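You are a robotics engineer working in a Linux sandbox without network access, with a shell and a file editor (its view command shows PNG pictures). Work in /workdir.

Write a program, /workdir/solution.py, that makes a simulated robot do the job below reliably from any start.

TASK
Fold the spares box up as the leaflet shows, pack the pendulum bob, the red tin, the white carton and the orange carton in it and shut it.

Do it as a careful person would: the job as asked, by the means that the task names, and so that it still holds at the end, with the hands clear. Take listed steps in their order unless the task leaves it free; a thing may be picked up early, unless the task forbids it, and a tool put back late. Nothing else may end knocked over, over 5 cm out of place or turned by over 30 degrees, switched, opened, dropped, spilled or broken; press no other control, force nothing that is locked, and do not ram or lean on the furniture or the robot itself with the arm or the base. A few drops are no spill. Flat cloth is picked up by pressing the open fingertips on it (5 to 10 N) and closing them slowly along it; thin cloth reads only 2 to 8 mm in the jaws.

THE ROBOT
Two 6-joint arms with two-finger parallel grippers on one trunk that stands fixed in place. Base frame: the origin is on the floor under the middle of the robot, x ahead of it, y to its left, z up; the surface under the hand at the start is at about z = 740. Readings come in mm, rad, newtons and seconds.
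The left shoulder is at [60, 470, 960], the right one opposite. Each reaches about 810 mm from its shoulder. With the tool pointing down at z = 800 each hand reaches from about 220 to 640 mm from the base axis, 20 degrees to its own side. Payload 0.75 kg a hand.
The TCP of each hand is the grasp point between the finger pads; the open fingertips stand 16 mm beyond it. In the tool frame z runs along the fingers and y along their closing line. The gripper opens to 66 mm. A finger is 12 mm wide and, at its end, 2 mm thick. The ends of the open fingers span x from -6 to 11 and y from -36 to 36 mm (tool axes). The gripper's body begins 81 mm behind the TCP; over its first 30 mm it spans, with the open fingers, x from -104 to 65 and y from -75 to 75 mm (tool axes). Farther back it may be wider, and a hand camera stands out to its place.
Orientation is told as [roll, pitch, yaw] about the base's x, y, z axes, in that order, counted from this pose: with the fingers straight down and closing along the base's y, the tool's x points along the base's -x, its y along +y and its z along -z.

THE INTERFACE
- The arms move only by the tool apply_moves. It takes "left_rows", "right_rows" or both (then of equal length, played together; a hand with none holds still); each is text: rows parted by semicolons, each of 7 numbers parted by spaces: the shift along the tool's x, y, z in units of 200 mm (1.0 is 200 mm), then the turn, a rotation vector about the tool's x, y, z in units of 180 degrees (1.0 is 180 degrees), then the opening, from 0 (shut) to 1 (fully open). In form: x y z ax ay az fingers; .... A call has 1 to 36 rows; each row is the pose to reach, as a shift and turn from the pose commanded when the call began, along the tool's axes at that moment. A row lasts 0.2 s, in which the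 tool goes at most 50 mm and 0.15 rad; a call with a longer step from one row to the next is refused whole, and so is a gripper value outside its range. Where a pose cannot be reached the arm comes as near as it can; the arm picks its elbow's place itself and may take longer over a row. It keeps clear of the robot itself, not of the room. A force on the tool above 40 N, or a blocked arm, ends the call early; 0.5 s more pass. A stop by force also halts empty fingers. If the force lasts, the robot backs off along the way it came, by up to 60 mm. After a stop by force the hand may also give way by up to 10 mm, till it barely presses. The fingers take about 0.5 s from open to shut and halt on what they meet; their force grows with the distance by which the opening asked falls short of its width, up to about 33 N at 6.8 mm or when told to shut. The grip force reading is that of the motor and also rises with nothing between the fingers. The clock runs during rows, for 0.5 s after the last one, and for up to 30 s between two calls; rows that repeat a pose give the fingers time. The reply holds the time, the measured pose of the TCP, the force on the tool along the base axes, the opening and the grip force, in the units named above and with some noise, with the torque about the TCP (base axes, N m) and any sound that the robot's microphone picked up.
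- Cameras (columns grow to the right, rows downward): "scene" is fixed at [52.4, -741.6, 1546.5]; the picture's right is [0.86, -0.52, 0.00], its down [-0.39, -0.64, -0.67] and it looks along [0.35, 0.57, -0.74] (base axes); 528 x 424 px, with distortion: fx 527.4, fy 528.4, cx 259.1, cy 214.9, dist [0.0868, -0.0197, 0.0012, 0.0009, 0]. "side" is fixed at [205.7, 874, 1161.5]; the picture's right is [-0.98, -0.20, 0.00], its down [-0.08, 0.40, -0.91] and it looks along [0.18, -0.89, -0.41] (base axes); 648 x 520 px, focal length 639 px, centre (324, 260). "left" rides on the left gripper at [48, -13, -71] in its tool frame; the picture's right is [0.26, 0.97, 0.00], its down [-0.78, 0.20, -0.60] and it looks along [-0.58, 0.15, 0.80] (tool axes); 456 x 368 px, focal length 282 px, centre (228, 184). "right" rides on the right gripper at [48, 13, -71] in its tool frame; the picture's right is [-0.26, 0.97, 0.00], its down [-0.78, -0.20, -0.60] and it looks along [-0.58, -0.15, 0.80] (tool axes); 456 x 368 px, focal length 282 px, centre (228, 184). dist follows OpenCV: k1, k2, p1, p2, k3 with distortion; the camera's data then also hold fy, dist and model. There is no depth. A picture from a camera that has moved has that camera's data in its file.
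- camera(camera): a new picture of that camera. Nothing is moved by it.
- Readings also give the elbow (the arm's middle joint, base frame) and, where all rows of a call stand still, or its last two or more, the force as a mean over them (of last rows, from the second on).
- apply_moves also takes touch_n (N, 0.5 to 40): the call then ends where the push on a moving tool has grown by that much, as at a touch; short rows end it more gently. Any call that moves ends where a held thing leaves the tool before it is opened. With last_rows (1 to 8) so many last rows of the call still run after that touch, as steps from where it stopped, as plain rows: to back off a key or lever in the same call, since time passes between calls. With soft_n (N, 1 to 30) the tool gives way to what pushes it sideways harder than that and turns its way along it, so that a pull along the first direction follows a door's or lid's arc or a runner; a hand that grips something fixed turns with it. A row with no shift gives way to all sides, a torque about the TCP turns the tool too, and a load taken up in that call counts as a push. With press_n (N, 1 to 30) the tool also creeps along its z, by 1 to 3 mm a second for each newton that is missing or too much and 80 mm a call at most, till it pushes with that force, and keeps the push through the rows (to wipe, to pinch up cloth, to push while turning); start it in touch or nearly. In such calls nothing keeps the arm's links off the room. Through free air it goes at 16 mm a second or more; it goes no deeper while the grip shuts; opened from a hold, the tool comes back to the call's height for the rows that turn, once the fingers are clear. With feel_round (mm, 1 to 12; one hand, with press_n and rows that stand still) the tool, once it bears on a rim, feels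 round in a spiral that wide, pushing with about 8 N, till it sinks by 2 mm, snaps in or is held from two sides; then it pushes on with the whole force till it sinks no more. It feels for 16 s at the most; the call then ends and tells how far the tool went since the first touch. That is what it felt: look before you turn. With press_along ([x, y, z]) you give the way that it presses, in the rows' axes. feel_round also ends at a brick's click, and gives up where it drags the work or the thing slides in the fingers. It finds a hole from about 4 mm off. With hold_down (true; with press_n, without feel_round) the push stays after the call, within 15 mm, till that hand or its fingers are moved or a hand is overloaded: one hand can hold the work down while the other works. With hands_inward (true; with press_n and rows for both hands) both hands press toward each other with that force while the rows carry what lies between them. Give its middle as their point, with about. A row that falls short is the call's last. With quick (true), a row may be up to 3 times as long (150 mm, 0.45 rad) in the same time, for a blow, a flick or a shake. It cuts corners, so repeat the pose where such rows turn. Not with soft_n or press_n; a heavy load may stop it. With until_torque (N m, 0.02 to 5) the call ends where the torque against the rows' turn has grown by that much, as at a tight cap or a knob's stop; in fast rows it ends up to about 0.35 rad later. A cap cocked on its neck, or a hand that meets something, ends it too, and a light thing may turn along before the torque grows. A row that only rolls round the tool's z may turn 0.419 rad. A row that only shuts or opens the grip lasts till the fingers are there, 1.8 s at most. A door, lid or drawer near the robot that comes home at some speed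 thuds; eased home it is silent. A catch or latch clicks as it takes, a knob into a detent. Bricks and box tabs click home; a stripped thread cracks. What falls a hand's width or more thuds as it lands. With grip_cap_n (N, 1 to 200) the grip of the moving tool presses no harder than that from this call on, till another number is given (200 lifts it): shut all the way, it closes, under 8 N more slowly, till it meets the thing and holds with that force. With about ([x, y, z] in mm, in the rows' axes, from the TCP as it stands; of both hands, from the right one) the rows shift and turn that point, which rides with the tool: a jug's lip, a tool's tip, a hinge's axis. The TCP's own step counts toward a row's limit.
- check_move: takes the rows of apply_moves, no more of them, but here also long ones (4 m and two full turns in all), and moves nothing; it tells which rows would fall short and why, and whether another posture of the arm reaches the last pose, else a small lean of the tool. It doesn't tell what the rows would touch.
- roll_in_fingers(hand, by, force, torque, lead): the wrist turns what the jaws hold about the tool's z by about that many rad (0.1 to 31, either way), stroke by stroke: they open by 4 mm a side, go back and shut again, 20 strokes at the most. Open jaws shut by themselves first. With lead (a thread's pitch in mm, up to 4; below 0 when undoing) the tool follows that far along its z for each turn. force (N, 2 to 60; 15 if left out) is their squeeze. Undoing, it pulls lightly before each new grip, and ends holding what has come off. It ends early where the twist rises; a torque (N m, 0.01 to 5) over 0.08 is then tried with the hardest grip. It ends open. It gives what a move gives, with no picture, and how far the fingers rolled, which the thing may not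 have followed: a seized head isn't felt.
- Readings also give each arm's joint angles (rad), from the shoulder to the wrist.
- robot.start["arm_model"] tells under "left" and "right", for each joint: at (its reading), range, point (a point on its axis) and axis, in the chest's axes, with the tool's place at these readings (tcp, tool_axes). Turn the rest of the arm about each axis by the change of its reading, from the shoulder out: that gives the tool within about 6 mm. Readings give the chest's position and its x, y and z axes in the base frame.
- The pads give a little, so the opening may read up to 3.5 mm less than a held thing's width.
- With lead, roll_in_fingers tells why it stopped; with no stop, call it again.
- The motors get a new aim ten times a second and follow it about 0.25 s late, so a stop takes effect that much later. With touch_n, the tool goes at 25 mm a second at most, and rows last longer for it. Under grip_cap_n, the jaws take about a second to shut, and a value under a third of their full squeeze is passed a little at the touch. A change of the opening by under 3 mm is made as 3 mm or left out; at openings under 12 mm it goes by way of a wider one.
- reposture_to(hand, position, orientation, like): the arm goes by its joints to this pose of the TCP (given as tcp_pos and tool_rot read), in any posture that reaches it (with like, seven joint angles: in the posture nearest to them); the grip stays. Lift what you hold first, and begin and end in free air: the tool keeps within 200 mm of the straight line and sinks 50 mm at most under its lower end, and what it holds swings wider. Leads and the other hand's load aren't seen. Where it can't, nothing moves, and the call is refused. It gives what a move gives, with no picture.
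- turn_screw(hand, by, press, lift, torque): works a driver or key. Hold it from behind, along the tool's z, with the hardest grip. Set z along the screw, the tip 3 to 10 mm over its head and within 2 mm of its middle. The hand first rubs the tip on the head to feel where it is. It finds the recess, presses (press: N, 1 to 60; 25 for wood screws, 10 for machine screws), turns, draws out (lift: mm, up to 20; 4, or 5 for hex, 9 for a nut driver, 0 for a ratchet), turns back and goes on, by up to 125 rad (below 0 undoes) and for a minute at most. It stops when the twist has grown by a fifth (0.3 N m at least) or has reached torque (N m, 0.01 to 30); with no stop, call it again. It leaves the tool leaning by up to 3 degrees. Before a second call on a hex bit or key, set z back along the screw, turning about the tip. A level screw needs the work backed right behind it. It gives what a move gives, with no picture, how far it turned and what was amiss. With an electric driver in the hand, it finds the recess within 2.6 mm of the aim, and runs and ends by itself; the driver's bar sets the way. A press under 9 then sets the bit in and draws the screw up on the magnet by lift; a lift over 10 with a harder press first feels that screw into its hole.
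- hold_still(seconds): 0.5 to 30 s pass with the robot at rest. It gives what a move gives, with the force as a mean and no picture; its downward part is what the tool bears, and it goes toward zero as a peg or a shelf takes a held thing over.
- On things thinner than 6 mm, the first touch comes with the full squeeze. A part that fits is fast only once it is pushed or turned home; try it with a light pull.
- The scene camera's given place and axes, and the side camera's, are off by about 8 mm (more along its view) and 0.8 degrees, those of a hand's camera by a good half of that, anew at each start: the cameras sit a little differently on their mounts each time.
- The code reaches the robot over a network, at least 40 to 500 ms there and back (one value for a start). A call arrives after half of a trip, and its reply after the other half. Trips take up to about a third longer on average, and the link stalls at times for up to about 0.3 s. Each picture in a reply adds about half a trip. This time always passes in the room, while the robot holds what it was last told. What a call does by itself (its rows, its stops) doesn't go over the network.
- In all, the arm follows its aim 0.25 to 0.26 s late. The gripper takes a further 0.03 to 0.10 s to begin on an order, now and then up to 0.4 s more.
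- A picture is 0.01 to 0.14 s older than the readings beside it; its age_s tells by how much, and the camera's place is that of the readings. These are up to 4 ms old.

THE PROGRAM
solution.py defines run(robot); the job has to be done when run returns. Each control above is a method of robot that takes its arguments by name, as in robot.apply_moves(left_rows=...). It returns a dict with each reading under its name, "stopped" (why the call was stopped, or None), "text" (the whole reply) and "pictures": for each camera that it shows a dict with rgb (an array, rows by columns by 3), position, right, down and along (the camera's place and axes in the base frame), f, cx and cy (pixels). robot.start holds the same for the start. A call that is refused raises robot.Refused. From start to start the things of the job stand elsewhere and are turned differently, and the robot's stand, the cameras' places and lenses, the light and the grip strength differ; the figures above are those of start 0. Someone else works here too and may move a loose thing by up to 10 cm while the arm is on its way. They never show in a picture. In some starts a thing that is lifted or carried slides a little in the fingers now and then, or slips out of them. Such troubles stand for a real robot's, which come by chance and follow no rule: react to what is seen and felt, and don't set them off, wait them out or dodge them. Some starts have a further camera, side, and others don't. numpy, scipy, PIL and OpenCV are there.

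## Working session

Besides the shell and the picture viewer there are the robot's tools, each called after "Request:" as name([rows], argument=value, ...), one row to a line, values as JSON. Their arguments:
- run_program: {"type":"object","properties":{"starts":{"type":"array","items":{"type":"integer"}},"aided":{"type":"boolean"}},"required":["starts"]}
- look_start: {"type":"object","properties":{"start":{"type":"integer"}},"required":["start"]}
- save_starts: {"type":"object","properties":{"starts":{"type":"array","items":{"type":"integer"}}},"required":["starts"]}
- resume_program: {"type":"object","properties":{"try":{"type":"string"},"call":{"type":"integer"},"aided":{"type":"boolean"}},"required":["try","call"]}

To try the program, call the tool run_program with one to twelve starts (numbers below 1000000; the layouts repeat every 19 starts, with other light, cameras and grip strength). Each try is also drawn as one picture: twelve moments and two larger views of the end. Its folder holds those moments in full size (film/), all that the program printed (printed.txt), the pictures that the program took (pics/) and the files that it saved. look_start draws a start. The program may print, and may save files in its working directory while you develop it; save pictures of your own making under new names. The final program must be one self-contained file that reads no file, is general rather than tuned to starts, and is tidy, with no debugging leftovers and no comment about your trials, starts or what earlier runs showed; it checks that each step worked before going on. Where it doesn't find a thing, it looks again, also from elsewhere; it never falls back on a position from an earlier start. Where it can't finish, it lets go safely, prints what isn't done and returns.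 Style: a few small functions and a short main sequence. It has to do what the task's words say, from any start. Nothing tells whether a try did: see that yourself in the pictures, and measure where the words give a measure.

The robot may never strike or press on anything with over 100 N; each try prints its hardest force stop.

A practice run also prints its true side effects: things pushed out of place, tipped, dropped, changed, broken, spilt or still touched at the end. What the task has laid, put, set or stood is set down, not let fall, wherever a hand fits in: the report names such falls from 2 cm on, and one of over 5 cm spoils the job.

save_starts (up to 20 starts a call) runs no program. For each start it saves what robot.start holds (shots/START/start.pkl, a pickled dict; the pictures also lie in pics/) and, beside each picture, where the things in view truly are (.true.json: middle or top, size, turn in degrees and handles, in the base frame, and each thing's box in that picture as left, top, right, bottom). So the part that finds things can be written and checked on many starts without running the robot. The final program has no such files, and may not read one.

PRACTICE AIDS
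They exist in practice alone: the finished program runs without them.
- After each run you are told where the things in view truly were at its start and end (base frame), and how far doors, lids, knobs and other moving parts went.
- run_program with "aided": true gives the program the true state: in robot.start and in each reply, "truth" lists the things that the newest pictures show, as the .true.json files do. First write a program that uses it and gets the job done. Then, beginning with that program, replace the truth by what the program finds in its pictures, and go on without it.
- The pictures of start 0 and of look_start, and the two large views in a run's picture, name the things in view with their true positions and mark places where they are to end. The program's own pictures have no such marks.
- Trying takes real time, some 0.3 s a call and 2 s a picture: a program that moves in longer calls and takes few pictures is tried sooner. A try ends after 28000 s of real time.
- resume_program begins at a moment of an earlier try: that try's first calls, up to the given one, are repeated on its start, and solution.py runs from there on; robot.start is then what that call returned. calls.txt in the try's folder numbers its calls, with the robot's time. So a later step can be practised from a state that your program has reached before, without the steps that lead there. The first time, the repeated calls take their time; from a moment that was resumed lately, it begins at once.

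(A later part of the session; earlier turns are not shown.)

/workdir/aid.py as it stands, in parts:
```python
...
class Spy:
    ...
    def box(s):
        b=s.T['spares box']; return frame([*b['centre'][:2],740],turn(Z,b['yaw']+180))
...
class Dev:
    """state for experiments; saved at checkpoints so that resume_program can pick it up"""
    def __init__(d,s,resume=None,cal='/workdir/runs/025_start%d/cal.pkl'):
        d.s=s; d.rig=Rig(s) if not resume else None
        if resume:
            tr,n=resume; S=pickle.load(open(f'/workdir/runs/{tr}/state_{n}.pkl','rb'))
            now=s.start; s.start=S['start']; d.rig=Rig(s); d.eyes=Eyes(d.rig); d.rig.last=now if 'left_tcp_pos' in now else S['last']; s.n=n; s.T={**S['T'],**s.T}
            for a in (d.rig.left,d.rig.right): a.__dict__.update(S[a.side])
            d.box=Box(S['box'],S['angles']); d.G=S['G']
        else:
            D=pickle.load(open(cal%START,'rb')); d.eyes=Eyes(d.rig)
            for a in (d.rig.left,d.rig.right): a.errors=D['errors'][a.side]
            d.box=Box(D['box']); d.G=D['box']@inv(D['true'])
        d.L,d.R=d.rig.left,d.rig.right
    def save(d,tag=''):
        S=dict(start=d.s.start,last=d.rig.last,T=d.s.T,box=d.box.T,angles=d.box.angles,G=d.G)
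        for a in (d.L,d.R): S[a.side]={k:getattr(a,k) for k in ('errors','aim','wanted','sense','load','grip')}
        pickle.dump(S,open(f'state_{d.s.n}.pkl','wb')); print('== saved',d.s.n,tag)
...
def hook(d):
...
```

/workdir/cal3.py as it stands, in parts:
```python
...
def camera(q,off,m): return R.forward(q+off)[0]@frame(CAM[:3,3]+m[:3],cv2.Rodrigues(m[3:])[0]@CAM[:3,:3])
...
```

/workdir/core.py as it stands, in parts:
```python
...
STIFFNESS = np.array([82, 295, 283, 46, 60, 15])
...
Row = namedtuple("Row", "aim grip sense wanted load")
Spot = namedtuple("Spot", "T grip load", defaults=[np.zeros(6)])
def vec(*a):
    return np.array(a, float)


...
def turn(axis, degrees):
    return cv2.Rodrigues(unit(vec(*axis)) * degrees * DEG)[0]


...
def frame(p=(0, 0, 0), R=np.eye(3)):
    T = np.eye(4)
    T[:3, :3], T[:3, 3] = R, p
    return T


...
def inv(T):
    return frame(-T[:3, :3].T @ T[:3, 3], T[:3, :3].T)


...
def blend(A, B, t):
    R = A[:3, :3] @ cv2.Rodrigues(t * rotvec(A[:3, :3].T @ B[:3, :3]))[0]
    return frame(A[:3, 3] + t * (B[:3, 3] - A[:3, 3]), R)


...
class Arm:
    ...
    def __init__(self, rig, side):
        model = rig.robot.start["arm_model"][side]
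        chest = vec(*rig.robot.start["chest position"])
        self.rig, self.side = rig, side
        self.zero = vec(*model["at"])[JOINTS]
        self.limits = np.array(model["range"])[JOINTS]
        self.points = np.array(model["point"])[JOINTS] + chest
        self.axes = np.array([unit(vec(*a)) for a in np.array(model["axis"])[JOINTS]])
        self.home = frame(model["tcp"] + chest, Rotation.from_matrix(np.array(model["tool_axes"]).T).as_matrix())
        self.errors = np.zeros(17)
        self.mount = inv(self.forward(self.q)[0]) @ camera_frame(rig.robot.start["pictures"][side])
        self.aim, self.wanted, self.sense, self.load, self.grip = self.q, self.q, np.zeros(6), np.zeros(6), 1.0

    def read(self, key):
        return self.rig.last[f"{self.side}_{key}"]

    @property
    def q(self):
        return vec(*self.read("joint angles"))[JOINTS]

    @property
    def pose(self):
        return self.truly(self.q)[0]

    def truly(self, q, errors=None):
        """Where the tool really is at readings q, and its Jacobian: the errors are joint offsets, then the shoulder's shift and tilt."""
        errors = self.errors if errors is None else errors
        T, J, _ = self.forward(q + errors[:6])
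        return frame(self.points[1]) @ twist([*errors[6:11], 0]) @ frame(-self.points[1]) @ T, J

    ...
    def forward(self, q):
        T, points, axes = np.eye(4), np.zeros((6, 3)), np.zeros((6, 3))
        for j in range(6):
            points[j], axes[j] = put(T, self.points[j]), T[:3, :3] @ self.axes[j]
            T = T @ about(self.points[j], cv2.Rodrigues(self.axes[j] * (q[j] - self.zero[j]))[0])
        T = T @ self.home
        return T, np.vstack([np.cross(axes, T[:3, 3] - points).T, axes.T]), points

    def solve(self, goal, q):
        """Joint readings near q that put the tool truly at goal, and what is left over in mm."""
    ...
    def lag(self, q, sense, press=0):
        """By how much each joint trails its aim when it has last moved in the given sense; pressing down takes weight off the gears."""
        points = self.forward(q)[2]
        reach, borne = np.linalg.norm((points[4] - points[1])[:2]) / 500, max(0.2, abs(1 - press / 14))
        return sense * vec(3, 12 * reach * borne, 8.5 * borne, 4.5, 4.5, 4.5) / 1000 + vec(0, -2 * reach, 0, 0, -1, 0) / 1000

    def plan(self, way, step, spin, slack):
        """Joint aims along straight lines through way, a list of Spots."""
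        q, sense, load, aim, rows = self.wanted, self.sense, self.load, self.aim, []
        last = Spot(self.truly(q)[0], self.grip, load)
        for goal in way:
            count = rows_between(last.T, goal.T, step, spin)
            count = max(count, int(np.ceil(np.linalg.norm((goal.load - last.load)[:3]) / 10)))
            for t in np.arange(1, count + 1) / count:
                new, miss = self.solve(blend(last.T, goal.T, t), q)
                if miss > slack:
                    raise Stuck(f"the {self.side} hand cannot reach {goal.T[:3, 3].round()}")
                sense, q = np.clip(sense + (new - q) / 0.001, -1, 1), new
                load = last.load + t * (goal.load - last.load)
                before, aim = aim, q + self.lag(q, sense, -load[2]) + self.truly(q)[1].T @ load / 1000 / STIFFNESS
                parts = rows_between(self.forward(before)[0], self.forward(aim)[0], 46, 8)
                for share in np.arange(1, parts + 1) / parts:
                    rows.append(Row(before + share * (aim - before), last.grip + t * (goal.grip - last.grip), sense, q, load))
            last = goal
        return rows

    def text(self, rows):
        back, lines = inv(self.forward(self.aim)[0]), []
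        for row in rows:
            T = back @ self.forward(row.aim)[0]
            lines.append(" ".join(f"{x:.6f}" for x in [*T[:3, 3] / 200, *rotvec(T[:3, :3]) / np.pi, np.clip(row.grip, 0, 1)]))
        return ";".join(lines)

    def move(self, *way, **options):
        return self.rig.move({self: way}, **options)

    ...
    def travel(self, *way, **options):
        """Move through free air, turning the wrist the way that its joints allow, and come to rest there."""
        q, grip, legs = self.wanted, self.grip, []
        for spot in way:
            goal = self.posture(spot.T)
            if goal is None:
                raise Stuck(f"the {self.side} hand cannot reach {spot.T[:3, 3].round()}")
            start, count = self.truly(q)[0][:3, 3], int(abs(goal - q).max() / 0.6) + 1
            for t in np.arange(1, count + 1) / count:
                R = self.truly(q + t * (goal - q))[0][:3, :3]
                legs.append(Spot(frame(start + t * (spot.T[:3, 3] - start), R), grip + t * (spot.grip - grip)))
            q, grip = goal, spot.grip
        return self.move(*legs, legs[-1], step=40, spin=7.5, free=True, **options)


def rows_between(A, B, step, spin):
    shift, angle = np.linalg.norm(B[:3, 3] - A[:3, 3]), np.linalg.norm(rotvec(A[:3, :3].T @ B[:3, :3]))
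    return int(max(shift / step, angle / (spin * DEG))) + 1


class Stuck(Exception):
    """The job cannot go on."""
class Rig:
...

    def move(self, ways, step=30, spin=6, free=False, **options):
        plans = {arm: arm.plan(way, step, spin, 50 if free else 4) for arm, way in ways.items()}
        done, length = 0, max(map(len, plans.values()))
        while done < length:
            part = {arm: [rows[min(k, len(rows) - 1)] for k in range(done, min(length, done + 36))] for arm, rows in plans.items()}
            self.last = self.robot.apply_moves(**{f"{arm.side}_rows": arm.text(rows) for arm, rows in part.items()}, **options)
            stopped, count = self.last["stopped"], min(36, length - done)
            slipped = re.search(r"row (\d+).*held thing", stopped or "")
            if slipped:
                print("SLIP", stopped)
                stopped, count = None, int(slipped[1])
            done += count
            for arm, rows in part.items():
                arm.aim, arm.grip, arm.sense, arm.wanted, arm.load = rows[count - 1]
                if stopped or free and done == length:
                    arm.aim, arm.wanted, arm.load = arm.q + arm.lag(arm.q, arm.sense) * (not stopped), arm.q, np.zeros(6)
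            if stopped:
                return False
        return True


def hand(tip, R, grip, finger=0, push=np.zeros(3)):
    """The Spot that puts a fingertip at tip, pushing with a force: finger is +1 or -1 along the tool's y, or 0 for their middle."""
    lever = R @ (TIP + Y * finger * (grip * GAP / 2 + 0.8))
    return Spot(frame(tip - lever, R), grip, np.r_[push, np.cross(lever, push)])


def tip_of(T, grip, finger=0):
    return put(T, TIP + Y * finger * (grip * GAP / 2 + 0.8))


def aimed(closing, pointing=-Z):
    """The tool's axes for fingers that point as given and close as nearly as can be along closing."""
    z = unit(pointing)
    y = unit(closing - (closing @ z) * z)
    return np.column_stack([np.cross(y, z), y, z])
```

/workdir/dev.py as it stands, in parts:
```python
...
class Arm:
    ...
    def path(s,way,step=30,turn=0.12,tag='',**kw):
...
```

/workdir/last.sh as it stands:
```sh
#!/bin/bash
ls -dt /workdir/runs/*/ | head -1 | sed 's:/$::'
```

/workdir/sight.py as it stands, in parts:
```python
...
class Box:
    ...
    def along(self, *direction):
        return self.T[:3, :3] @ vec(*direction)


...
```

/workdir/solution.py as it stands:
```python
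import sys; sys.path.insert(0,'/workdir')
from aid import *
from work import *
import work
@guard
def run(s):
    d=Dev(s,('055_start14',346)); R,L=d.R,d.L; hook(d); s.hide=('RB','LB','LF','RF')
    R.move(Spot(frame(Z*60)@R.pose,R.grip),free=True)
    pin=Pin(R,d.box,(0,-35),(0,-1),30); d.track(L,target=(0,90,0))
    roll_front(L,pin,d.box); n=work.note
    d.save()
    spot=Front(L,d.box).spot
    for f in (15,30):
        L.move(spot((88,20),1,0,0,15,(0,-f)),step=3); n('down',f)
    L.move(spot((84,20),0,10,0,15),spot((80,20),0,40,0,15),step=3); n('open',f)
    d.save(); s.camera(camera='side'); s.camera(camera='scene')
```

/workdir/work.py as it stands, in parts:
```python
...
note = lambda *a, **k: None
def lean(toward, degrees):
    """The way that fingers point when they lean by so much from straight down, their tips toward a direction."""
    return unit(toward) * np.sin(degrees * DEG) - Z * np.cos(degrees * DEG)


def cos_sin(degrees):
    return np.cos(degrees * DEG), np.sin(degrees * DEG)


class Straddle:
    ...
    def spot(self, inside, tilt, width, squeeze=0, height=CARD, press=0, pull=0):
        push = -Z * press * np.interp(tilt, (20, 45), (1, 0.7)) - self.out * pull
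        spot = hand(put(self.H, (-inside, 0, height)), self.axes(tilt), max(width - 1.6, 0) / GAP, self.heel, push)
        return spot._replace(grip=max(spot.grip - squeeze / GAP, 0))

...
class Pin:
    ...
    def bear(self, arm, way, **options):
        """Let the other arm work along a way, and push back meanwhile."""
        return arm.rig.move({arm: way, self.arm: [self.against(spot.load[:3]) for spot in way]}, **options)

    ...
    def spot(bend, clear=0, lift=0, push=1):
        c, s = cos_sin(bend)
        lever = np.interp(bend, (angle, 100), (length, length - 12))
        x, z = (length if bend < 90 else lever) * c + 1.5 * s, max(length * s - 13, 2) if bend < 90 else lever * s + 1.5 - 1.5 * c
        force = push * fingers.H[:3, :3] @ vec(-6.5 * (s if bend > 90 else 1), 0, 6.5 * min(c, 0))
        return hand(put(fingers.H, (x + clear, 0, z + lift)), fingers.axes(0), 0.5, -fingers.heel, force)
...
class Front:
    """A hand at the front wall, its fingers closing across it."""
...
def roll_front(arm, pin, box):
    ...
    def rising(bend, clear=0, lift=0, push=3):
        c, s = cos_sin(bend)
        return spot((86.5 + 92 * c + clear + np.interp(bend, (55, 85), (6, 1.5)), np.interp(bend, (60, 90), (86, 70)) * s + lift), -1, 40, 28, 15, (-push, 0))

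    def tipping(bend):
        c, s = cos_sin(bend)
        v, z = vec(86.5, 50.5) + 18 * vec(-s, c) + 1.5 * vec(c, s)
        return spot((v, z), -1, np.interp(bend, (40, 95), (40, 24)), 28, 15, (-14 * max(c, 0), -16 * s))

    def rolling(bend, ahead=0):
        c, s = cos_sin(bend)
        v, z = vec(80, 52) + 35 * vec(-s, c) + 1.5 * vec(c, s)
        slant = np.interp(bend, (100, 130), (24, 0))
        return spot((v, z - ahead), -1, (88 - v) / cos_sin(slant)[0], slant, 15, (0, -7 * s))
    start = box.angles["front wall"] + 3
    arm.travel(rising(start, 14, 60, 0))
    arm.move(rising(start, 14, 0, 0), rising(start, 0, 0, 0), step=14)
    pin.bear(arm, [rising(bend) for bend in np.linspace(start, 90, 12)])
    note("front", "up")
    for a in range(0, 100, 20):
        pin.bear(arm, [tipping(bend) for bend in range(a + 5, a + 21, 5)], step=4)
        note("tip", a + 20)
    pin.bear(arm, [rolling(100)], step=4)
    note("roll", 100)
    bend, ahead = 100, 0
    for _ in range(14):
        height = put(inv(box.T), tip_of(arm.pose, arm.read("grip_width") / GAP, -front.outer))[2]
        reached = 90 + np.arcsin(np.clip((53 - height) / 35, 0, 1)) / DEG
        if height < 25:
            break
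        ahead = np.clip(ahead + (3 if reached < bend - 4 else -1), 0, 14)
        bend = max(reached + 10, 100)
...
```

```bash
cd /workdir; python3 - <<'E'
s=open('core.py').read()
a=s.index('    def move(self, ways, step=30'); b=s.index('def hand(')
s=s[:a]+'''    def move(self, ways, step=30, spin=6, free=False, **options):
        """Play the arms' ways together; false if a force stopped them. A stop sets the aims of both arms to where they are."""
        plans = {arm: arm.plan(way, step, spin, 50 if free else 4) for arm, way in ways.items()}
        while any(plans.values()):
            length = min(36, max(map(len, plans.values())))
            part = {arm: (rows + [rows[-1] if rows else arm.row] * length)[:length] for arm, rows in plans.items()}
            self.last = self.robot.apply_moves(**{f"{arm.side}_rows": arm.text(rows) for arm, rows in part.items()}, **options)
            stopped = self.last["stopped"]
            slipped = re.search(r"row (\\d+).*held thing", stopped or "")
            done = int(slipped[1]) if slipped else length
            for arm, rows in part.items():
                arm.row, plans[arm] = rows[done - 1], plans[arm][done:]
            for arm in (self.left, self.right) if stopped else ():
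                if slipped:
                    plans[arm] = arm.toward(arm.q, arm.row) + plans.get(arm, [])
                arm.row = arm.row._replace(aim=arm.q, wanted=arm.q, load=np.zeros(6))
            if stopped and not slipped:
                return False
        for arm in ways if free else ():
            arm.row = arm.row._replace(aim=arm.q + arm.lag(arm.q, arm.row.sense), wanted=arm.q, load=np.zeros(6))
        return True


'''+s[b:]
s=s.replace('''        self.aim, self.wanted, self.sense, self.load, self.grip = self.q, self.q, np.zeros(6), np.zeros(6), 1.0
''','''        self.row = Row(self.q, 1.0, np.zeros(6), self.q, np.zeros(6))
''')
s=s.replace('''    @property
    def pose(self):''','''    @property
    def grip(self):
        return self.row.grip

    @property
    def pose(self):''')
a=s.index('    def plan(self, way'); b=s.index('    def text(self')
s=s[:a]+'''    def plan(self, way, step, spin, slack):
        """Joint aims along straight lines through way, a list of Spots."""
        rows = [self.row]
        last = Spot(self.truly(self.row.wanted)[0], self.grip, self.row.load)
        for goal in way:
            count = max(rows_between(last.T, goal.T, step, spin), int(np.ceil(np.linalg.norm((goal.load - last.load)[:3]) / 10)))
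            for t in np.arange(1, count + 1) / count:
                q, miss = self.solve(blend(last.T, goal.T, t), rows[-1].wanted)
                if miss > slack:
                    raise Stuck(f"the {self.side} hand cannot reach {goal.T[:3, 3].round()}")
                sense = np.clip(rows[-1].sense + (q - rows[-1].wanted) / 0.001, -1, 1)
                load = last.load + t * (goal.load - last.load)
                aim = q + self.lag(q, sense, -load[2]) + self.truly(q)[1].T @ load / 1000 / STIFFNESS
                rows += self.toward(rows[-1].aim, Row(aim, last.grip + t * (goal.grip - last.grip), sense, q, load))
            last = goal
        return rows[1:]

    def toward(self, aim, row):
        """Rows that are short enough, from an aim to a row."""
        parts = rows_between(self.forward(aim)[0], self.forward(row.aim)[0], 46, 8)
        return [row._replace(aim=aim + share * (row.aim - aim)) for share in np.arange(1, parts + 1) / parts]

'''+s[b:]
s=s.replace("inv(self.forward(self.aim)[0]), []","inv(self.forward(self.row.aim)[0]), []").replace("q, grip, legs = self.wanted, self.grip, []","q, grip, legs = self.row.wanted, self.grip, []")
open('core.py','w').write(s)
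s=open('aid.py').read()
s=s.replace("for a in (d.rig.left,d.rig.right): a.__dict__.update(S[a.side])","""for a in (d.rig.left,d.rig.right):
                o=S[a.side]; a.errors=o['errors']; a.row=Row(*[o[k] for k in Row._fields])""")
s=s.replace("S[a.side]={k:getattr(a,k) for k in ('errors','aim','wanted','sense','load','grip')}","S[a.side]=dict(a.row._asdict(),errors=a.errors)")
open('aid.py','w').write(s)
s=open('work.py').read()
a=s.index('    def tipping(bend):'); b=s.index('    def rolling(bend, ahead=0):')
s=s[:a]+'''    def tipping(bend):
        c, s = cos_sin(bend)
        v, z = vec(86.5, 50.5) + 13 * vec(-s, c) + 2 * vec(c, s)
        return spot((v, z), -1, 40, 28, 15, (-7 * max(c, 0), -16 * s))

'''+s[b:]
s=s.replace('''    for a in range(0, 100, 20):
        pin.bear(arm, [tipping(bend) for bend in range(a + 5, a + 21, 5)], step=4)
        note("tip", a + 20)
''','''    shift = np.zeros(3)
    for bend in range(0, 101, 10):
        wish = tipping(bend)
        pin.bear(arm, [wish._replace(T=frame(shift) @ wish.T)])
        shift = np.clip(shift + 0.6 * (wish.T[:3, 3] - arm.pose[:3, 3]), -15, 15)
        note("tip", f"{bend} {shift.round()}")
''')
s=s.replace("np.interp(bend, (60, 90), (86, 70)) * s + lift","np.interp(bend, (50, 80), (80, 62)) * s + lift")
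open('work.py','w').write(s)
E
grep -n "\.aim\b\|\.wanted\|\.sense\|\.load\b" work.py look.py sight.py aid.py
```

```text
work.py:129:        return arm.rig.move({arm: way, self.arm: [self.against(spot.load[:3]) for spot in way]}, **options)
aid.py:44:            tr,n=resume; S=pickle.load(open(f'/workdir/runs/{tr}/state_{n}.pkl','rb'))
aid.py:50:            D=pickle.load(open(cal%START,'rb')); d.eyes=Eyes(d.rig)
```

Request:
resume_program(try="055_start14", call=346, aided=true)

```text
start 14: the program ran to its end; ended at 685 s after 73 calls; force stops 1, the hardest at 40 N; side effects: wp is still touched; wp inner is still touched; picture: runs/059_start14/film.png
truly, at the start (base frame, mm): spares box middle [365.0, -130.0, 741.0], turned 171.0 degrees; pendulum bob middle [343.0, 99.0, 749.0], turned -134.0 degrees; spares box inside top [365.0, -131.0, 743.0], turned 171.0 degrees; red tin middle [439.0, 160.0, 749.0], turned 12.0 degrees; white carton middle [322.0, 244.0, 749.0], turned 73.0 degrees; orange carton middle [583.0, -30.0, 750.0], turned -1.0 degrees; spares box right side middle [255.0, -112.0, 741.0], turned to 0.0 degrees (shut 90.0, open 0.0); spares box back wall middle [348.0, -240.0, 741.0], turned to -0.0 degrees (shut 90.0, open 0.0); spares box front wall middle [382.0, -20.0, 741.0], turned to -0.0 degrees (shut 90.0, open 0.0); spares box right back ear middle [238.0, -222.0, 741.0], turned to 0.0 degrees (shut 90.0, open 0.0); spares box left side middle [475.0, -147.0, 741.0], turned to 0.0 degrees (shut 90.0, open 0.0); spares box right front ear middle [273.0, -1.0, 741.0], turned to -0.0 degrees (shut 90.0, open 0.0); spares box wall top middle [387.0, 8.0, 741.0], turned to -0.0 degrees (shut 90.0, open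 0.0); spares box left back ear middle [458.0, -256.0, 741.0], turned to 0.0 degrees (shut 90.0, open 0.0); spares box inner wall middle [391.0, 35.0, 741.0], turned to 0.0 degrees (shut 90.0, open 0.0); spares box left front ear middle [492.0, -36.0, 741.0], turned to -0.0 degrees (shut 90.0, open 0.0)
truly, at the end (base frame, mm): spares box middle [396.0, -116.0, 741.0], turned -179.0 degrees; pendulum bob middle [343.0, 110.0, 749.0], turned -132.0 degrees; spares box inside top [396.0, -117.0, 743.0], turned -179.0 degrees; red tin middle [439.0, 160.0, 749.0], turned 12.0 degrees; white carton middle [322.0, 244.0, 749.0], turned 73.0 degrees; orange carton middle [583.0, -30.0, 750.0], turned -1.0 degrees; spares box front wall middle [395.0, -39.0, 764.0], turned to 114.7 degrees (shut 90.0, open 0.0); spares box wall top middle [395.0, -51.0, 789.0], turned to 5.8 degrees (shut 90.0, open 0.0); spares box back wall middle [397.0, -227.0, 742.0], turned to 0.1 degrees (shut 90.0, open 0.0); spares box inner wall middle [395.0, -72.0, 807.0], turned to 21.2 degrees (shut 90.0, open 0.0); spares box right front ear middle [301.0, -50.0, 775.0], turned to 123.7 degrees (shut 90.0, open 0.0); spares box left back ear middle [489.0, -202.0, 778.0], turned to 81.4 degrees (shut 90.0, open 0.0); spares box left front ear middle [489.0, -48.0, 775.0], turned to 123.7 degrees (shut 90.0, open 0.0); spares box left side middle [503.0, -114.0, 755.0], turned to 32.3 degrees (shut 90.0, open 0.0); spares box right side middle [288.0, -117.0, 755.0], turned to 32.2 degrees (shut 90.0, open 0.0); spares box right back ear middle [290.0, -228.0, 755.0], turned to 0.9 degrees (shut 90.0, open 0.0)
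truly, parts that move: spares box right side turns from 90 (shut) to 0 (open) degrees: 0 at the start, 0 to 82.4 on the way, 32.2 at the end; spares box back wall turns from 90 (shut) to 0 (open) degrees: -0 at the start, -0 to 0.2 on the way, 0.1 at the end; spares box front wall turns from 90 (shut) to 0 (open) degrees: -0 at the start, -0 to 139.1 on the way, 114.7 at the end; spares box right back ear turns from 90 (shut) to 0 (open) degrees: 0 at the start, 0 to 0.9 on the way, 0.9 at the end; spares box left side turns from 90 (shut) to 0 (open) degrees: 0 at the start, 0 to 80.1 on the way, 32.3 at the end; spares box right front ear turns from 90 (shut) to 0 (open) degrees: -0 at the start, -0 to 162.2 on the way, 123.7 at the end; spares box wall top turns from 90 (shut) to 0 (open) degrees: -0 at the start, -0 to 10.2 on the way, 5.8 at the end; spares box left back ear turns from 90 (shut) to 0 (open) degrees: 0 at the start, 0 to 81.5 on the way, 81.4 at the end
```

```bash
cd /workdir; cat $(./last.sh)/log.txt
```

```text
353 track [-1.  -0.6 -0.1  0.  -0.  -0.1] 176 {'F': 0.6, 'T': -0.8, 'I': -0.6, 'RS': 1.1, 'LS': -0.2, 'RF': 0.0, 'LF': -0.9, 'LB': 0.6} box 391 -110 2 | F=41.3 T=1.3 I~14.6 RS=82.4 LS=80.1
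357 front up [  7.8 118.8  49.9] [ 3.  85.  67.7] [-7 12  4] [-3 -4 12] gL 37.0 0.0 box 391 -110 2 | F=89.6 T=2.5 I=16.2 RS=81.0 LS=78.6  
359 tip 0 [ 0.  4. -3.] [  4.8 116.7  50.4] [-0. 83. 68.] [ 7 -8 -4] [-4 -5 12] gL 36.7 0.2 box 391 -110 2 | F=90.6 T=3.9 I=16.2 RS=81.0 LS=78.6  
361 tip 10 [ 0.  6. -5.] [  5.  116.8  49.1] [-0.1 83.3 67. ] [2 1 7] [-5 -5 11] gL 36.7 0.0 box 391 -110 2 | F=90.7 T=4.5 I=16.2 RS=80.9 LS=78.6  
363 tip 20 [ 0.  6. -4.] [  4.6 118.2  44.9] [-0.6 84.6 62.5] [-2  5  5] [-3 -5 12] gL 36.7 0.0 box 391 -110 2 | F=91.2 T=4.2 I=16.2 RS=80.9 LS=78.6  
365 tip 30 [ 2.  4. -2.] [  1.9 120.4  40.5] [-2.9 86.2 57.8] [-7 12  6] [-5 -5 12] gL 37.0 0.0 box 391 -110 2 | F=90.8 T=2.7 I=14.7 RS=80.9 LS=78.6  
367 tip 40 [4. 1. 1.] [  2.6 118.9  40.4] [-2.1 84.6 57.5] [-8 14  9] [-3 -4 11] gL 37.0 0.1 box 391 -110 2 | F=92.4 T=2.7 I=14.7 RS=80.7 LS=78.5  
369 tip 50 [ 4. -1.  2.] [  4.4 116.9  40.8] [-0.5 82.8 57.5] [-8 14 11] [-4 -3 12] gL 36.7 0.0 box 391 -110 2 | F=94.3 T=2.9 I=14.7 RS=80.1 LS=78.4  
371 tip 60 [ 4. -3.  2.] [  4.6 114.1  39.9] [-0.4 79.7 56.6] [-7 15 14] [-3 -3 13] gL 37.0 0.3 box 391 -110 2 | F=97.7 T=3.2 I=14.7 RS=78.9 LS=74.8  
373 tip 70 [ 4. -3.  2.] [  4.5 110.3  40. ] [-0.5 75.6 56.9] [-7 12 15] [-6 -4 13] gL 37.3 1.8 box 391 -110 2 | F=101.5 T=3.2 I=14.7 RS=74.1 LS=71.2  
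375 tip 80 [ 4. -3.  1.] [  4.6 108.8  39. ] [-0.3 74.  56. ] [-8 11 20] [-4 -2 11] gL 37.5 1.4 box 391 -110 2 | F=103.7 T=3.5 I=14.7 RS=71.6 LS=70.1  
377 tip 90 [ 4. -1. -2.] [  5.  106.1  38.8] [-0.1 71.4 56. ] [-8 13 20] [-2  0 10] gL 37.5 1.9 box 391 -110 2 | F=105.9 T=4.9 I=14.7 RS=68.6 LS=68.2  
379 tip 100 [ 4.  2. -5.] [  5.3 104.2  37.1] [ 0.  69.6 54.5] [-2  1 22] [-4 -1 11] gL 37.5 2.1 box 391 -110 2 | F=108.0 T=5.5 I=14.7 RS=65.8 LS=65.7  
381 roll 100 [10.7 94.5 32. ] [ 5.6 51.  49.6] [-9 16 14] [ 1 -4 13] gL 45.6 0.0 box 396 -116 1 | F=122.0 T=9.5 I=14.7 RS=48.3 LS=48.3  
383 roll 96 3 [ 9.1 90.6 33.8] [ 5.4 49.  47.7] [-9 17 15] [ 0 -2 13] gL 42.4 0.1 box 396 -116 1 | F=124.8 T=9.5 I=14.7 RS=44.3 LS=44.3  
385 roll 99 6 [ 8.9 88.6 34.1] [ 5.6 46.5 46.4] [-8 17 16] [ 1 -3 13] gL 42.4 0.1 box 396 -116 1 | F=128.1 T=10.2 I=14.7 RS=38.2 LS=38.3  
387 roll 101 9 [ 8.2 86.7 33.4] [ 4.9 44.  44.9] [-8 16 18] [ 1 -1 12] gL 42.7 0.1 box 396 -116 1 | F=130.1 T=10.2 I=14.7 RS=33.7 LS=33.7  
389 roll 103 12 [ 8.7 83.5 34.1] [ 6.2 43.4 43.9] [-8 14 18] [ 0 -3 13] gL 39.7 0.1 box 396 -116 1 | F=132.2 T=10.0 I=14.7 RS=27.9 LS=27.9  
391 roll 105 14 [ 8.1 81.5 33.9] [ 6.  41.3 42.7] [-7 14 18] [ 1 -3 14] gL 39.7 0.1 box 396 -116 1 | F=134.9 T=10.0 I=14.7 RS=22.4 LS=22.4  
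393 roll 107 14 [ 7.2 80.8 33. ] [ 5.2 39.9 41.2] [-7 11 16] [ 0 -3 13] gL 40.2 1.4 box 396 -116 1 | F=136.8 T=8.7 I=14.7 RS=18.0 LS=18.0  
395 roll 110 14 [ 6.9 78.6 33.8] [ 5.6 39.8 40.3] [ 2 -2 15] [ 1 -2 13] gL 37.8 2.0 box 396 -116 1 | F=137.7 T=6.7 I=14.7 RS=15.0 LS=15.0  
397 roll 111 14 [ 6.9 78.7 34.8] [ 5.8 39.8 40.7] [-4  7 15] [ 1 -3 13] gL 37.8 2.2 box 396 -116 1 | F=138.1 T=6.7 I=14.7 RS=14.5 LS=14.5  
399 roll 111 14 [ 6.8 78.7 33.4] [ 5.5 39.8 39.6] [  8 -14  12] [-1 -4 13] gL 37.8 2.1 box 396 -116 1 | F=138.1 T=6.3 I=14.7 RS=13.5 LS=13.5  
401 roll 113 14 [ 5.9 78.2 35. ] [ 5.1 39.1 40.2] [-3  7 14] [ 1 -2 13] gL 37.8 2.2 box 396 -116 1 | F=138.5 T=5.7 I=14.7 RS=13.1 LS=13.1  
403 roll 111 14 [ 6.6 78.2 34.7] [ 5.8 39.2 40.5] [  7 -15  12] [-1 -3 13] gL 37.8 1.7 box 396 -116 1 | F=138.7 T=5.7 I=14.7 RS=12.3 LS=12.3  
405 roll 111 14 [ 6.  78.6 33.1] [ 5.  39.6 39.1] [  6 -14  12] [-1 -3 12] gL 37.8 1.1 box 396 -116 1 | F=138.7 T=5.7 I=14.7 RS=12.1 LS=12.1  
407 roll 113 14 [ 6.3 78.  35.5] [ 5.5 38.9 40.2] [-4  8 15] [ 0 -2 12] gL 37.8 2.5 box 396 -116 1 | F=139.1 T=5.7 I=14.6 RS=11.6 LS=11.6  
409 roll 111 14 [ 6.4 78.4 34.1] [ 5.7 39.4 39.9] [  7 -16  11] [ 0 -3 13] gL 37.8 2.1 box 396 -116 1 | F=139.0 T=5.6 I=14.6 RS=10.8 LS=10.8  
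411 roll squeeze [ 5.  89.6 15.5] [ 5.  88.  15.5] [ 12 -22  -4] [-1 -3 13] gL 0.0 25.5 box 396 -116 1 | F=106.5 T=1.7 I=14.9 RS=30.3 LS=30.3  
== saved 411 
413 down 15 [ 4.  89.7 14.6] [ 4.1 88.1 14.6] [ 4 -8  9] [-1 -3 12] gL 0.0 25.4 box 396 -116 1 | F=105.0 T=3.1 I=16.8 RS=30.6 LS=30.7  
415 down 30 [-2.6 94.1  1. ] [-2.5 92.5  1. ] [  6 -12  20] [ 1 -2 13] gL 0.0 25.2 box 396 -116 1 | F=107.8 T=9.4 I=27.9 RS=31.4 LS=31.5  
417 open 30 [-2.8 97.6  1.4] [-2.7 91.9  1.2] [ 2 -4  2] [-2 -3  3] gL 4.1 0.1 box 396 -116 1 | F=114.7 T=5.8 I=21.2 RS=32.2 LS=32.3 stopped in row 2 (left hand): the force on the tool passed i 
== saved 417 
```

```bash
cd /workdir; python3 - <<'E'
s=open('work.py').read()
a=s.index('    def tipping(bend):'); b=s.index('    def rolling(bend, ahead=0):')
s=s[:a]+'''    def tip():
        return put(inv(box.T), tip_of(arm.pose, arm.read("grip_width") / GAP, -front.outer))[1:]

'''+s[b:]
a=s.index('    shift = np.zeros(3)\n    for bend in range(0, 101, 10)'); b=s.index('    note("roll", 100)')
s=s[:a]+'''    pin.bear(arm, [spot((77, 69), -1, 40, 28, 15, (-5, 0))], step=3)
    note("tip", 0)
    aim = vec(76, 66)
    for push in (4, 8, 11, 14, 17, 20, 23, 26):
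        pin.bear(arm, [spot(aim, -1, 40, 28, 15, (-np.interp(tip()[1], (56, 66), (0, 5)), -push))] * 2)
        aim = vec(np.clip(aim[0] + 0.6 * (74 - tip()[0]), 70, 82), tip()[1] - 3)
        note("tip", f"{push} {aim.round()}")
        if tip()[1] < 50:
            break
    pin.bear(arm, [spot((75, 53), -1, 16, 28, 15, (0, -12))] * 3)
    note("tip", "shut")
    pin.bear(arm, [spot((88, 43), 1, 20, 28, 15, (-2, -4)), rolling(110)], step=2)
'''+s[b:]
s=s.replace("np.interp(bend, (50, 80), (80, 62)) * s + lift","np.interp(bend, (50, 80), (80, 69)) * s + lift")
open('work.py','w').write(s)
E
sed -i 's/for f in (15,30):/for f in (15,):/' solution.py
```

```text
(no output)
```

Request:
resume_program(try="055_start14", call=346, aided=true)

```text
start 14: the program ran to its end; ended at 690 s after 69 calls; force stops 3, the hardest at 40 N; side effects: wp inner is still touched; picture: runs/060_start14/film.png
truly, at the start (base frame, mm): spares box middle [365.0, -130.0, 741.0], turned 171.0 degrees; pendulum bob middle [343.0, 99.0, 749.0], turned -134.0 degrees; spares box inside top [365.0, -131.0, 743.0], turned 171.0 degrees; red tin middle [439.0, 160.0, 749.0], turned 12.0 degrees; white carton middle [322.0, 244.0, 749.0], turned 73.0 degrees; orange carton middle [583.0, -30.0, 750.0], turned -1.0 degrees; spares box right side middle [255.0, -112.0, 741.0], turned to 0.0 degrees (shut 90.0, open 0.0); spares box back wall middle [348.0, -240.0, 741.0], turned to -0.0 degrees (shut 90.0, open 0.0); spares box front wall middle [382.0, -20.0, 741.0], turned to -0.0 degrees (shut 90.0, open 0.0); spares box right back ear middle [238.0, -222.0, 741.0], turned to 0.0 degrees (shut 90.0, open 0.0); spares box left side middle [475.0, -147.0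, 741.0], turned to 0.0 degrees (shut 90.0, open 0.0); spares box right front ear middle [273.0, -1.0, 741.0], turned to -0.0 degrees (shut 90.0, open 0.0); spares box wall top middle [387.0, 8.0, 741.0], turned to -0.0 degrees (shut 90.0, open 0.0); spares box left back ear middle [458.0, -256.0, 741.0], turned to 0.0 degrees (shut 90.0, open 0.0); spares box inner wall middle [391.0, 35.0, 741.0], turned to 0.0 degrees (shut 90.0, open 0.0); spares box left front ear middle [492.0, -36.0, 741.0], turned to -0.0 degrees (shut 90.0, open 0.0)
truly, at the end (base frame, mm): spares box middle [398.0, -129.0, 741.0], turned -179.0 degrees; pendulum bob middle [343.0, 110.0, 749.0], turned -132.0 degrees; spares box inside top [398.0, -131.0, 743.0], turned -179.0 degrees; red tin middle [439.0, 160.0, 749.0], turned 12.0 degrees; white carton middle [322.0, 244.0, 749.0], turned 73.0 degrees; orange carton middle [583.0, -30.0, 750.0], turned -1.0 degrees; spares box wall top middle [397.0, -48.0, 792.0], turned to 65.6 degrees (shut 90.0, open 0.0); spares box inner wall middle [397.0, -75.0, 797.0], turned to 13.4 degrees (shut 90.0, open 0.0); spares box front wall middle [397.0, -43.0, 766.0], turned to 92.0 degrees (shut 90.0, open 0.0); spares box left front ear middle [459.0, -54.0, 769.0], turned to 107.3 degrees (shut 90.0, open 0.0); spares box right front ear middle [336.0, -55.0, 769.0], turned to 106.6 degrees (shut 90.0, open 0.0); spares box back wall middle [399.0, -240.0, 742.0], turned to 0.2 degrees (shut 90.0, open 0.0); spares box left back ear middle [461.0, -216.0, 769.0], turned to 81.3 degrees (shut 90.0, open 0.0); spares box left side middle [487.0, -128.0, 766.0], turned to 83.6 degrees (shut 90.0, open 0.0); spares box right side middle [309.0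, -130.0, 766.0], turned to 83.7 degrees (shut 90.0, open 0.0); spares box right back ear middle [310.0, -241.0, 766.0], turned to 0.9 degrees (shut 90.0, open 0.0)
truly, parts that move: spares box right side turns from 90 (shut) to 0 (open) degrees: 0 at the start, 0 to 83.7 on the way, 83.7 at the end; spares box back wall turns from 90 (shut) to 0 (open) degrees: -0 at the start, -0 to 0.2 on the way, 0.2 at the end; spares box front wall turns from 90 (shut) to 0 (open) degrees: -0 at the start, -0 to 103 on the way, 92 at the end; spares box right back ear turns from 90 (shut) to 0 (open) degrees: 0 at the start, 0 to 0.9 on the way, 0.9 at the end; spares box left side turns from 90 (shut) to 0 (open) degrees: 0 at the start, 0 to 83.6 on the way, 83.6 at the end; spares box right front ear turns from 90 (shut) to 0 (open) degrees: -0 at the start, -0 to 152.7 on the way, 106.6 at the end; spares box wall top turns from 90 (shut) to 0 (open) degrees: -0 at the start, -0 to 65.6 on the way, 65.6 at the end; spares box left back ear turns from 90 (shut) to 0 (open) degrees: 0 at the start, 0 to 81.5 on the way, 81.3 at the end
```

```bash
cd /workdir; cat $(./last.sh)/log.txt
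```

```text
353 track [-0.4 -1.4  0.2  0.  -0.  -0.3] 178 {'F': 0.8, 'T': -0.7, 'I': -0.5, 'RS': -0.2, 'LS': -0.3, 'RF': 0.0, 'LF': -0.5, 'LB': 0.0} box 391 -109 2 | F=41.5 T=1.3 I~14.6 RS=82.4 LS=80.1
357 front up [  7.2 119.3  55.7] [ 2.2 85.4 73.5] [-7 11  4] [-2 -2 11] gL 37.0 0.0 box 391 -109 2 | F=87.9 T=2.8 I=16.8 RS=81.0 LS=78.6  
359 tip 0 [  7.7 110.2  54.6] [ 2.4 74.4 72.8] [-9 16  3] [ 1 -2  9] gL 38.9 0.2 box 391 -109 2 | F=93.3 T=8.8 I=21.8 RS=80.7 LS=78.5  
361 tip 4 [77. 68.] [  7.2 108.   52.7] [ 2.  72.  71.5] [-4 10  8] [ 1 -1  8] gL 39.4 0.0 box 391 -109 2 | F=93.4 T=10.8 I=25.0 RS=80.7 LS=78.4  
363 tip 8 [76. 65.] [  5.4 112.4  49.4] [ 0.4 75.8 67.8] [ 6 -4  2] [1 0 9] gL 39.7 0.0 box 391 -109 2 | F=93.2 T=10.0 I=25.0 RS=80.7 LS=78.3  
365 tip 11 [76. 65.] [  5.  110.1  49.8] [-0.2 73.6 68.5] [ 1  3 10] [1 0 9] gL 39.7 0.0 box 391 -109 2 | F=93.4 T=12.2 I=26.5 RS=80.7 LS=78.3  
367 tip 14 [75. 62.] [  4.1 113.8  47. ] [-0.7 77.1 65.2] [-1  5  9] [ 2 -2 10] gL 39.7 0.5 box 391 -109 2 | F=93.4 T=11.6 I=25.8 RS=80.7 LS=78.2  
369 tip 17 [74. 61.] [  4.1 111.8  45. ] [-0.8 74.6 63.5] [-3  8 17] [ 0 -1  9] gL 40.2 1.3 box 391 -109 2 | F=95.4 T=14.7 I=26.0 RS=80.1 LS=77.2  
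371 tip 20 [74. 59.] [  3.7 109.4  44.6] [-1.  74.  62.4] [-3  6 20] [-3 -3 12] gL 38.3 3.4 box 391 -109 2 | F=96.1 T=18.3 I=27.0 RS=79.0 LS=75.5  
373 tip 23 [74. 59.] [  3.9 109.2  43.8] [-0.7 73.5 61.8] [-1  3 23] [-3 -2 13] gL 38.6 4.2 box 391 -109 2 | F=96.4 T=20.8 I=27.0 RS=78.2 LS=74.5  
375 tip 26 [75. 58.] [  4.2 109.8  42.6] [-0.5 73.9 60.7] [ 2 -1 25] [-1 -1 11] gL 38.9 5.4 box 391 -109 2 | F=95.1 T=26.6 I=27.0 RS=77.9 LS=74.1  
377 tip shut [ 1.6 89.  50.6] [-0.4 73.6 58.3] [-5  6 13] [-2  0 11] gL 15.7 3.3 box 391 -109 2 | F=92.7 T=49.8 I=22.3 RS=80.0 LS=78.1  
379 roll 100 [10.4 89.3 45.4] [ 6.9 48.8 56.4] [-14  24  21] [ 0 -2 13] gL 40.5 0.0 box 393 -113 1 | F=102.2 T=51.8 I=20.8 RS=73.8 LS=74.0  
381 roll 90 3 [13.4 89.6 38.7] [ 8.2 47.1 56.6] [ 0  3 15] [ 0 -3 13] gL 44.8 0.0 box 394 -113 1 | F=102.2 T=51.8 I=21.0 RS=73.7 LS=73.8  
383 roll 90 6 [13.6 89.2 37.6] [ 8.5 47.  56. ] [-7 13 23] [ 0 -3 13] gL 44.8 0.1 box 394 -114 1 | F=102.4 T=51.8 I=21.0 RS=73.8 LS=73.8  
385 roll 90 9 [13.5 89.4 37.5] [ 8.5 46.8 56.1] [-11  19  26] [-1 -2 12] gL 45.1 0.2 box 394 -114 1 | F=102.4 T=51.8 I=21.0 RS=73.7 LS=73.7  
387 roll 90 12 [14.  88.5 37.8] [ 9.  46.2 56.4] [-13  23  28] [-1 -3 13] gL 44.8 0.0 box 394 -114 1 | F=102.6 T=51.8 I=21.0 RS=73.7 LS=73.8  
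389 roll 90 14 [14.9 87.8 38.7] [ 9.7 45.4 57.4] [ 3 -2  1] [-2 -2  3] gL 45.1 0.2 box 395 -114 1 | F=102.1 T=51.7 I=21.0 RS=72.8 LS=72.9 stopped in row 1 (left hand): the force on the tool passed i 
391 roll 90 14 [14.4 86.  36.8] [ 9.5 43.8 56.2] [-7 15 27] [ 0 -3 15] gL 45.1 0.0 box 395 -115 1 | F=102.8 T=51.4 I=21.0 RS=73.4 LS=73.4  
393 roll 90 14 [15.4 86.7 36.8] [10.6 44.5 56.2] [-6 14 27] [ 1 -3 14] gL 45.1 0.1 box 395 -115 1 | F=102.8 T=51.5 I=21.0 RS=73.3 LS=73.3  
395 roll 90 14 [15.2 86.7 36.7] [10.4 44.2 56.3] [-6 12 28] [ 1 -3 16] gL 45.4 0.4 box 395 -115 1 | F=102.9 T=51.5 I=21.0 RS=73.3 LS=73.3  
397 roll 90 14 [15.1 86.7 36.7] [10.5 44.2 56.3] [-6 12 27] [ 0 -4 15] gL 45.4 0.7 box 395 -115 1 | F=102.9 T=51.6 I=21.0 RS=73.3 LS=73.3  
399 roll 90 14 [15.1 86.7 36.7] [10.5 44.2 56.3] [-6 13 27] [ 1 -4 17] gL 45.4 0.3 box 395 -115 1 | F=102.9 T=51.7 I=21.0 RS=73.2 LS=73.3  
401 roll 90 14 [15.3 86.4 36.9] [10.7 43.8 56.6] [-6 13 27] [ 0 -4 15] gL 45.6 0.7 box 395 -115 1 | F=102.9 T=51.8 I=21.0 RS=73.2 LS=73.2  
403 roll 90 14 [15.3 86.4 36.9] [10.7 43.8 56.6] [-6 12 26] [ 1 -3 16] gL 45.6 0.6 box 395 -115 1 | F=103.0 T=51.8 I=21.0 RS=73.2 LS=73.2  
405 roll 90 14 [15.3 86.4 36.9] [10.7 43.8 56.6] [-6 12 26] [ 0 -4 15] gL 45.6 0.8 box 395 -115 1 | F=103.0 T=51.9 I=21.0 RS=73.2 LS=73.2  
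407 roll 90 14 [15.3 86.4 36.8] [10.7 43.8 56.6] [-5 13 26] [ 0 -3 17] gL 45.6 0.7 box 395 -115 1 | F=103.0 T=52.0 I=21.0 RS=73.2 LS=73.2  
409 roll squeeze [15.4 85.9 42.2] [11.7 41.8 57.1] [ 6 -9  2] [-3 -3  4] gL 45.1 0.2 box 395 -115 1 | F=102.6 T=51.5 I=21.5 RS=72.6 LS=72.6 stopped in row 3 (left hand): the force on the tool passed i 
== saved 409 
411 down 15 [16.1 81.3 57.5] [16.1 79.7 57.6] [ 2 -5  3] [-2  0  0] gL 0.0 0.0 box 396 -117 1 | F=80.3 T=64.6 I=13.7 RS=80.5 LS=80.2 stopped in row 13 (left hand): the force on the tool passed  
413 open 15 [16.6 95.1 54.4] [17.  56.2 56.2] [-11  23  26] [-1  0  0] gL 37.3 0.0 box 398 -129 1 | F=92.0 T=65.3 I=13.4 RS=83.6 LS=83.4  
== saved 413 
```

```bash
cd /workdir; cat > solution.py <<'E'
import sys; sys.path.insert(0,'/workdir')
from aid import *
from work import *
import work
@guard
def run(s):
    d=Dev(s,('057_start14',369)); R,L=d.R,d.L; hook(d); s.hide=('RB','LB','LF','RF'); n=work.note
    d.box=Box(d.G@s.box(),d.box.angles)
    spot=Front(L,d.box).spot
    def sh(sl,f,w=0,z=17): return spot((87.5,z),1,10,sl,15,(0,-f))._replace(grip=w/66)
    for sl,f in ((0,20),(-5,20),(-10,20),(-15,25),(-20,25),(0,10),(10,10),(0,25),(-10,25),(-20,25),(0,25)):
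        L.move(sh(sl,f),sh(sl,f),step=3,spin=3); n('shear',f'{sl} {f}')
    print(d.rig.last['text'])
    d.save(); s.camera(camera='side'); s.camera(camera='scene')
E
```

```text
(no output)
```

Request:
resume_program(try="057_start14", call=369, aided=true)

```text
start 14: the program ran to its end; ended at 671 s after 4 calls; force stops 0; side effects: wp is still touched; wp front is still touched; wp inner is still touched; picture: runs/061_start14/film.png
truly, at the start (base frame, mm): spares box middle [365.0, -130.0, 741.0], turned 171.0 degrees; pendulum bob middle [343.0, 99.0, 749.0], turned -134.0 degrees; spares box inside top [365.0, -131.0, 743.0], turned 171.0 degrees; red tin middle [439.0, 160.0, 749.0], turned 12.0 degrees; white carton middle [322.0, 244.0, 749.0], turned 73.0 degrees; orange carton middle [583.0, -30.0, 750.0], turned -1.0 degrees; spares box right side middle [255.0, -112.0, 741.0], turned to 0.0 degrees (shut 90.0, open 0.0); spares box back wall middle [348.0, -240.0, 741.0], turned to -0.0 degrees (shut 90.0, open 0.0); spares box front wall middle [382.0, -20.0, 741.0], turned to -0.0 degrees (shut 90.0, open 0.0); spares box right back ear middle [238.0, -222.0, 741.0], turned to 0.0 degrees (shut 90.0, open 0.0); spares box left side middle [475.0, -147.0, 741.0], turned to 0.0 degrees (shut 90.0, open 0.0); spares box right front ear middle [273.0, -1.0, 741.0], turned to -0.0 degrees (shut 90.0, open 0.0); spares box wall top middle [387.0, 8.0, 741.0], turned to -0.0 degrees (shut 90.0, open 0.0); spares box left back ear middle [458.0, -256.0, 741.0], turned to 0.0 degrees (shut 90.0, open 0.0); spares box inner wall middle [391.0, 35.0, 741.0], turned to 0.0 degrees (shut 90.0, open 0.0); spares box left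 front ear middle [492.0, -36.0, 741.0], turned to -0.0 degrees (shut 90.0, open 0.0)
truly, at the end (base frame, mm): spares box middle [389.0, -108.0, 741.0], turned -177.0 degrees; pendulum bob middle [343.0, 110.0, 749.0], turned -132.0 degrees; spares box inside top [389.0, -109.0, 743.0], turned -177.0 degrees; red tin middle [439.0, 160.0, 749.0], turned 12.0 degrees; white carton middle [322.0, 244.0, 749.0], turned 73.0 degrees; orange carton middle [583.0, -30.0, 750.0], turned -1.0 degrees; spares box inner wall middle [385.0, -27.0, 770.0], turned to 119.4 degrees (shut 90.0, open 0.0); spares box front wall middle [384.0, -21.0, 766.0], turned to 90.5 degrees (shut 90.0, open 0.0); spares box wall top middle [385.0, -25.0, 792.0], turned to 60.0 degrees (shut 90.0, open 0.0); spares box left front ear middle [443.0, -22.0, 767.0], turned to 90.0 degrees (shut 90.0, open 0.0); spares box back wall middle [394.0, -219.0, 741.0], turned to 0.1 degrees (shut 90.0, open 0.0); spares box left back ear middle [453.0, -192.0, 767.0], turned to 81.4 degrees (shut 90.0, open 0.0); spares box left side middle [476.0, -103.0, 766.0], turned to 87.8 degrees (shut 90.0, open 0.0); spares box right side middle [301.0, -112.0, 766.0], turned to 87.8 degrees (shut 90.0, open 0.0); spares box right back ear middle [307.0, -222.0, 766.0], turned to 0.9 degrees (shut 90.0, open 0.0); spares box lid middle [399.0, -325.0, 742.0], turned to -0.0 degrees (shut 90.0, open 0.0)
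truly, parts that move: spares box right side turns from 90 (shut) to 0 (open) degrees: 0 at the start, 0 to 87.8 on the way, 87.8 at the end; spares box back wall turns from 90 (shut) to 0 (open) degrees: -0 at the start, -0 to 0.1 on the way, 0.1 at the end; spares box front wall turns from 90 (shut) to 0 (open) degrees: -0 at the start, -0 to 90.8 on the way, 90.5 at the end; spares box right back ear turns from 90 (shut) to 0 (open) degrees: 0 at the start, 0 to 0.9 on the way, 0.9 at the end; spares box left side turns from 90 (shut) to 0 (open) degrees: 0 at the start, 0 to 87.8 on the way, 87.8 at the end; spares box right front ear turns from 90 (shut) to 0 (open) degrees: -0 at the start, -0 to 92.2 on the way, 90 at the end; spares box wall top turns from 90 (shut) to 0 (open) degrees: -0 at the start, -0 to 60 on the way, 60 at the end; spares box left back ear turns from 90 (shut) to 0 (open) degrees: 0 at the start, 0 to 81.5 on the way, 81.4 at the end
```

```bash
cd /workdir; cat $(./last.sh)/log.txt
```

```text
371 shear 0 20 [ 0.8 86.4 16.8] [ 0.7 76.7 16.8] [ 2 -1 18] [ 0  2 10] gL 8.1 30.7 box 389 -107 3 | F=90.5 T=58.9 I=120.5 RS=87.7 LS=87.7  
373 shear -5 20 [ 1.3 87.4 16.3] [ 1.5 77.3 15.4] [-7 15 20] [-1  1 11] gL 8.6 32.3 box 389 -108 3 | F=90.5 T=60.0 I=119.4 RS=87.8 LS=87.8  
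Traceback (most recent call last):
  File "/workdir/aid.py", line 36, in run
    try: f(Spy(robot))
         ~^^^^^^^^^^^^
  File "solution.py", line 12, in run
    L.move(sh(sl,f),sh(sl,f),step=3,spin=3); n('shear',f'{sl} {f}')
    ~~~~~~^^^^^^^^^^^^^^^^^^^^^^^^^^^^^^^^^
  File "/workdir/core.py", line 178, in move
    return self.rig.move({self: way}, **options)
           ~~~~~~~~~~~~~^^^^^^^^^^^^^^^^^^^^^^^^
  File "/workdir/core.py", line 225, in move
    plans = {arm: arm.plan(way, step, spin, 50 if free else 4) for arm, way in ways.items()}
                  ~~~~~~~~^^^^^^^^^^^^^^^^^^^^^^^^^^^^^^^^^^^^
  File "/workdir/core.py", line 157, in plan
    raise Stuck(f"the {self.side} hand cannot reach {goal.T[:3, 3].round()}")
core.Stuck: the left hand cannot reach [379. -29. 772.]
```

```bash
cd /workdir; cat > solution.py <<'E'
import sys; sys.path.insert(0,'/workdir')
from aid import *
from work import *
import work
@guard
def run(s):
    d=Dev(s,('057_start14',369)); R,L=d.R,d.L; hook(d); s.hide=('RB','LB','LF','RF'); n=work.note
    d.box=Box(d.G@s.box(),d.box.angles); b=d.box
    R.move(Spot(frame(Z*40)@R.pose,R.grip),free=True)
    for u,sl in ((47,45),(47,60)):
        Rr=aimed(b.along(1,0,0),lean(b.along(0,1,0),sl)); Rr=min((Rr,Rr@turn(Z,180)),key=lambda a:-a[2,0])
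        R.travel(hand(b.at(u,30,30),Rr,1)); s.camera(camera='right')
    n('x',0)
E
```

```text
(no output)
```

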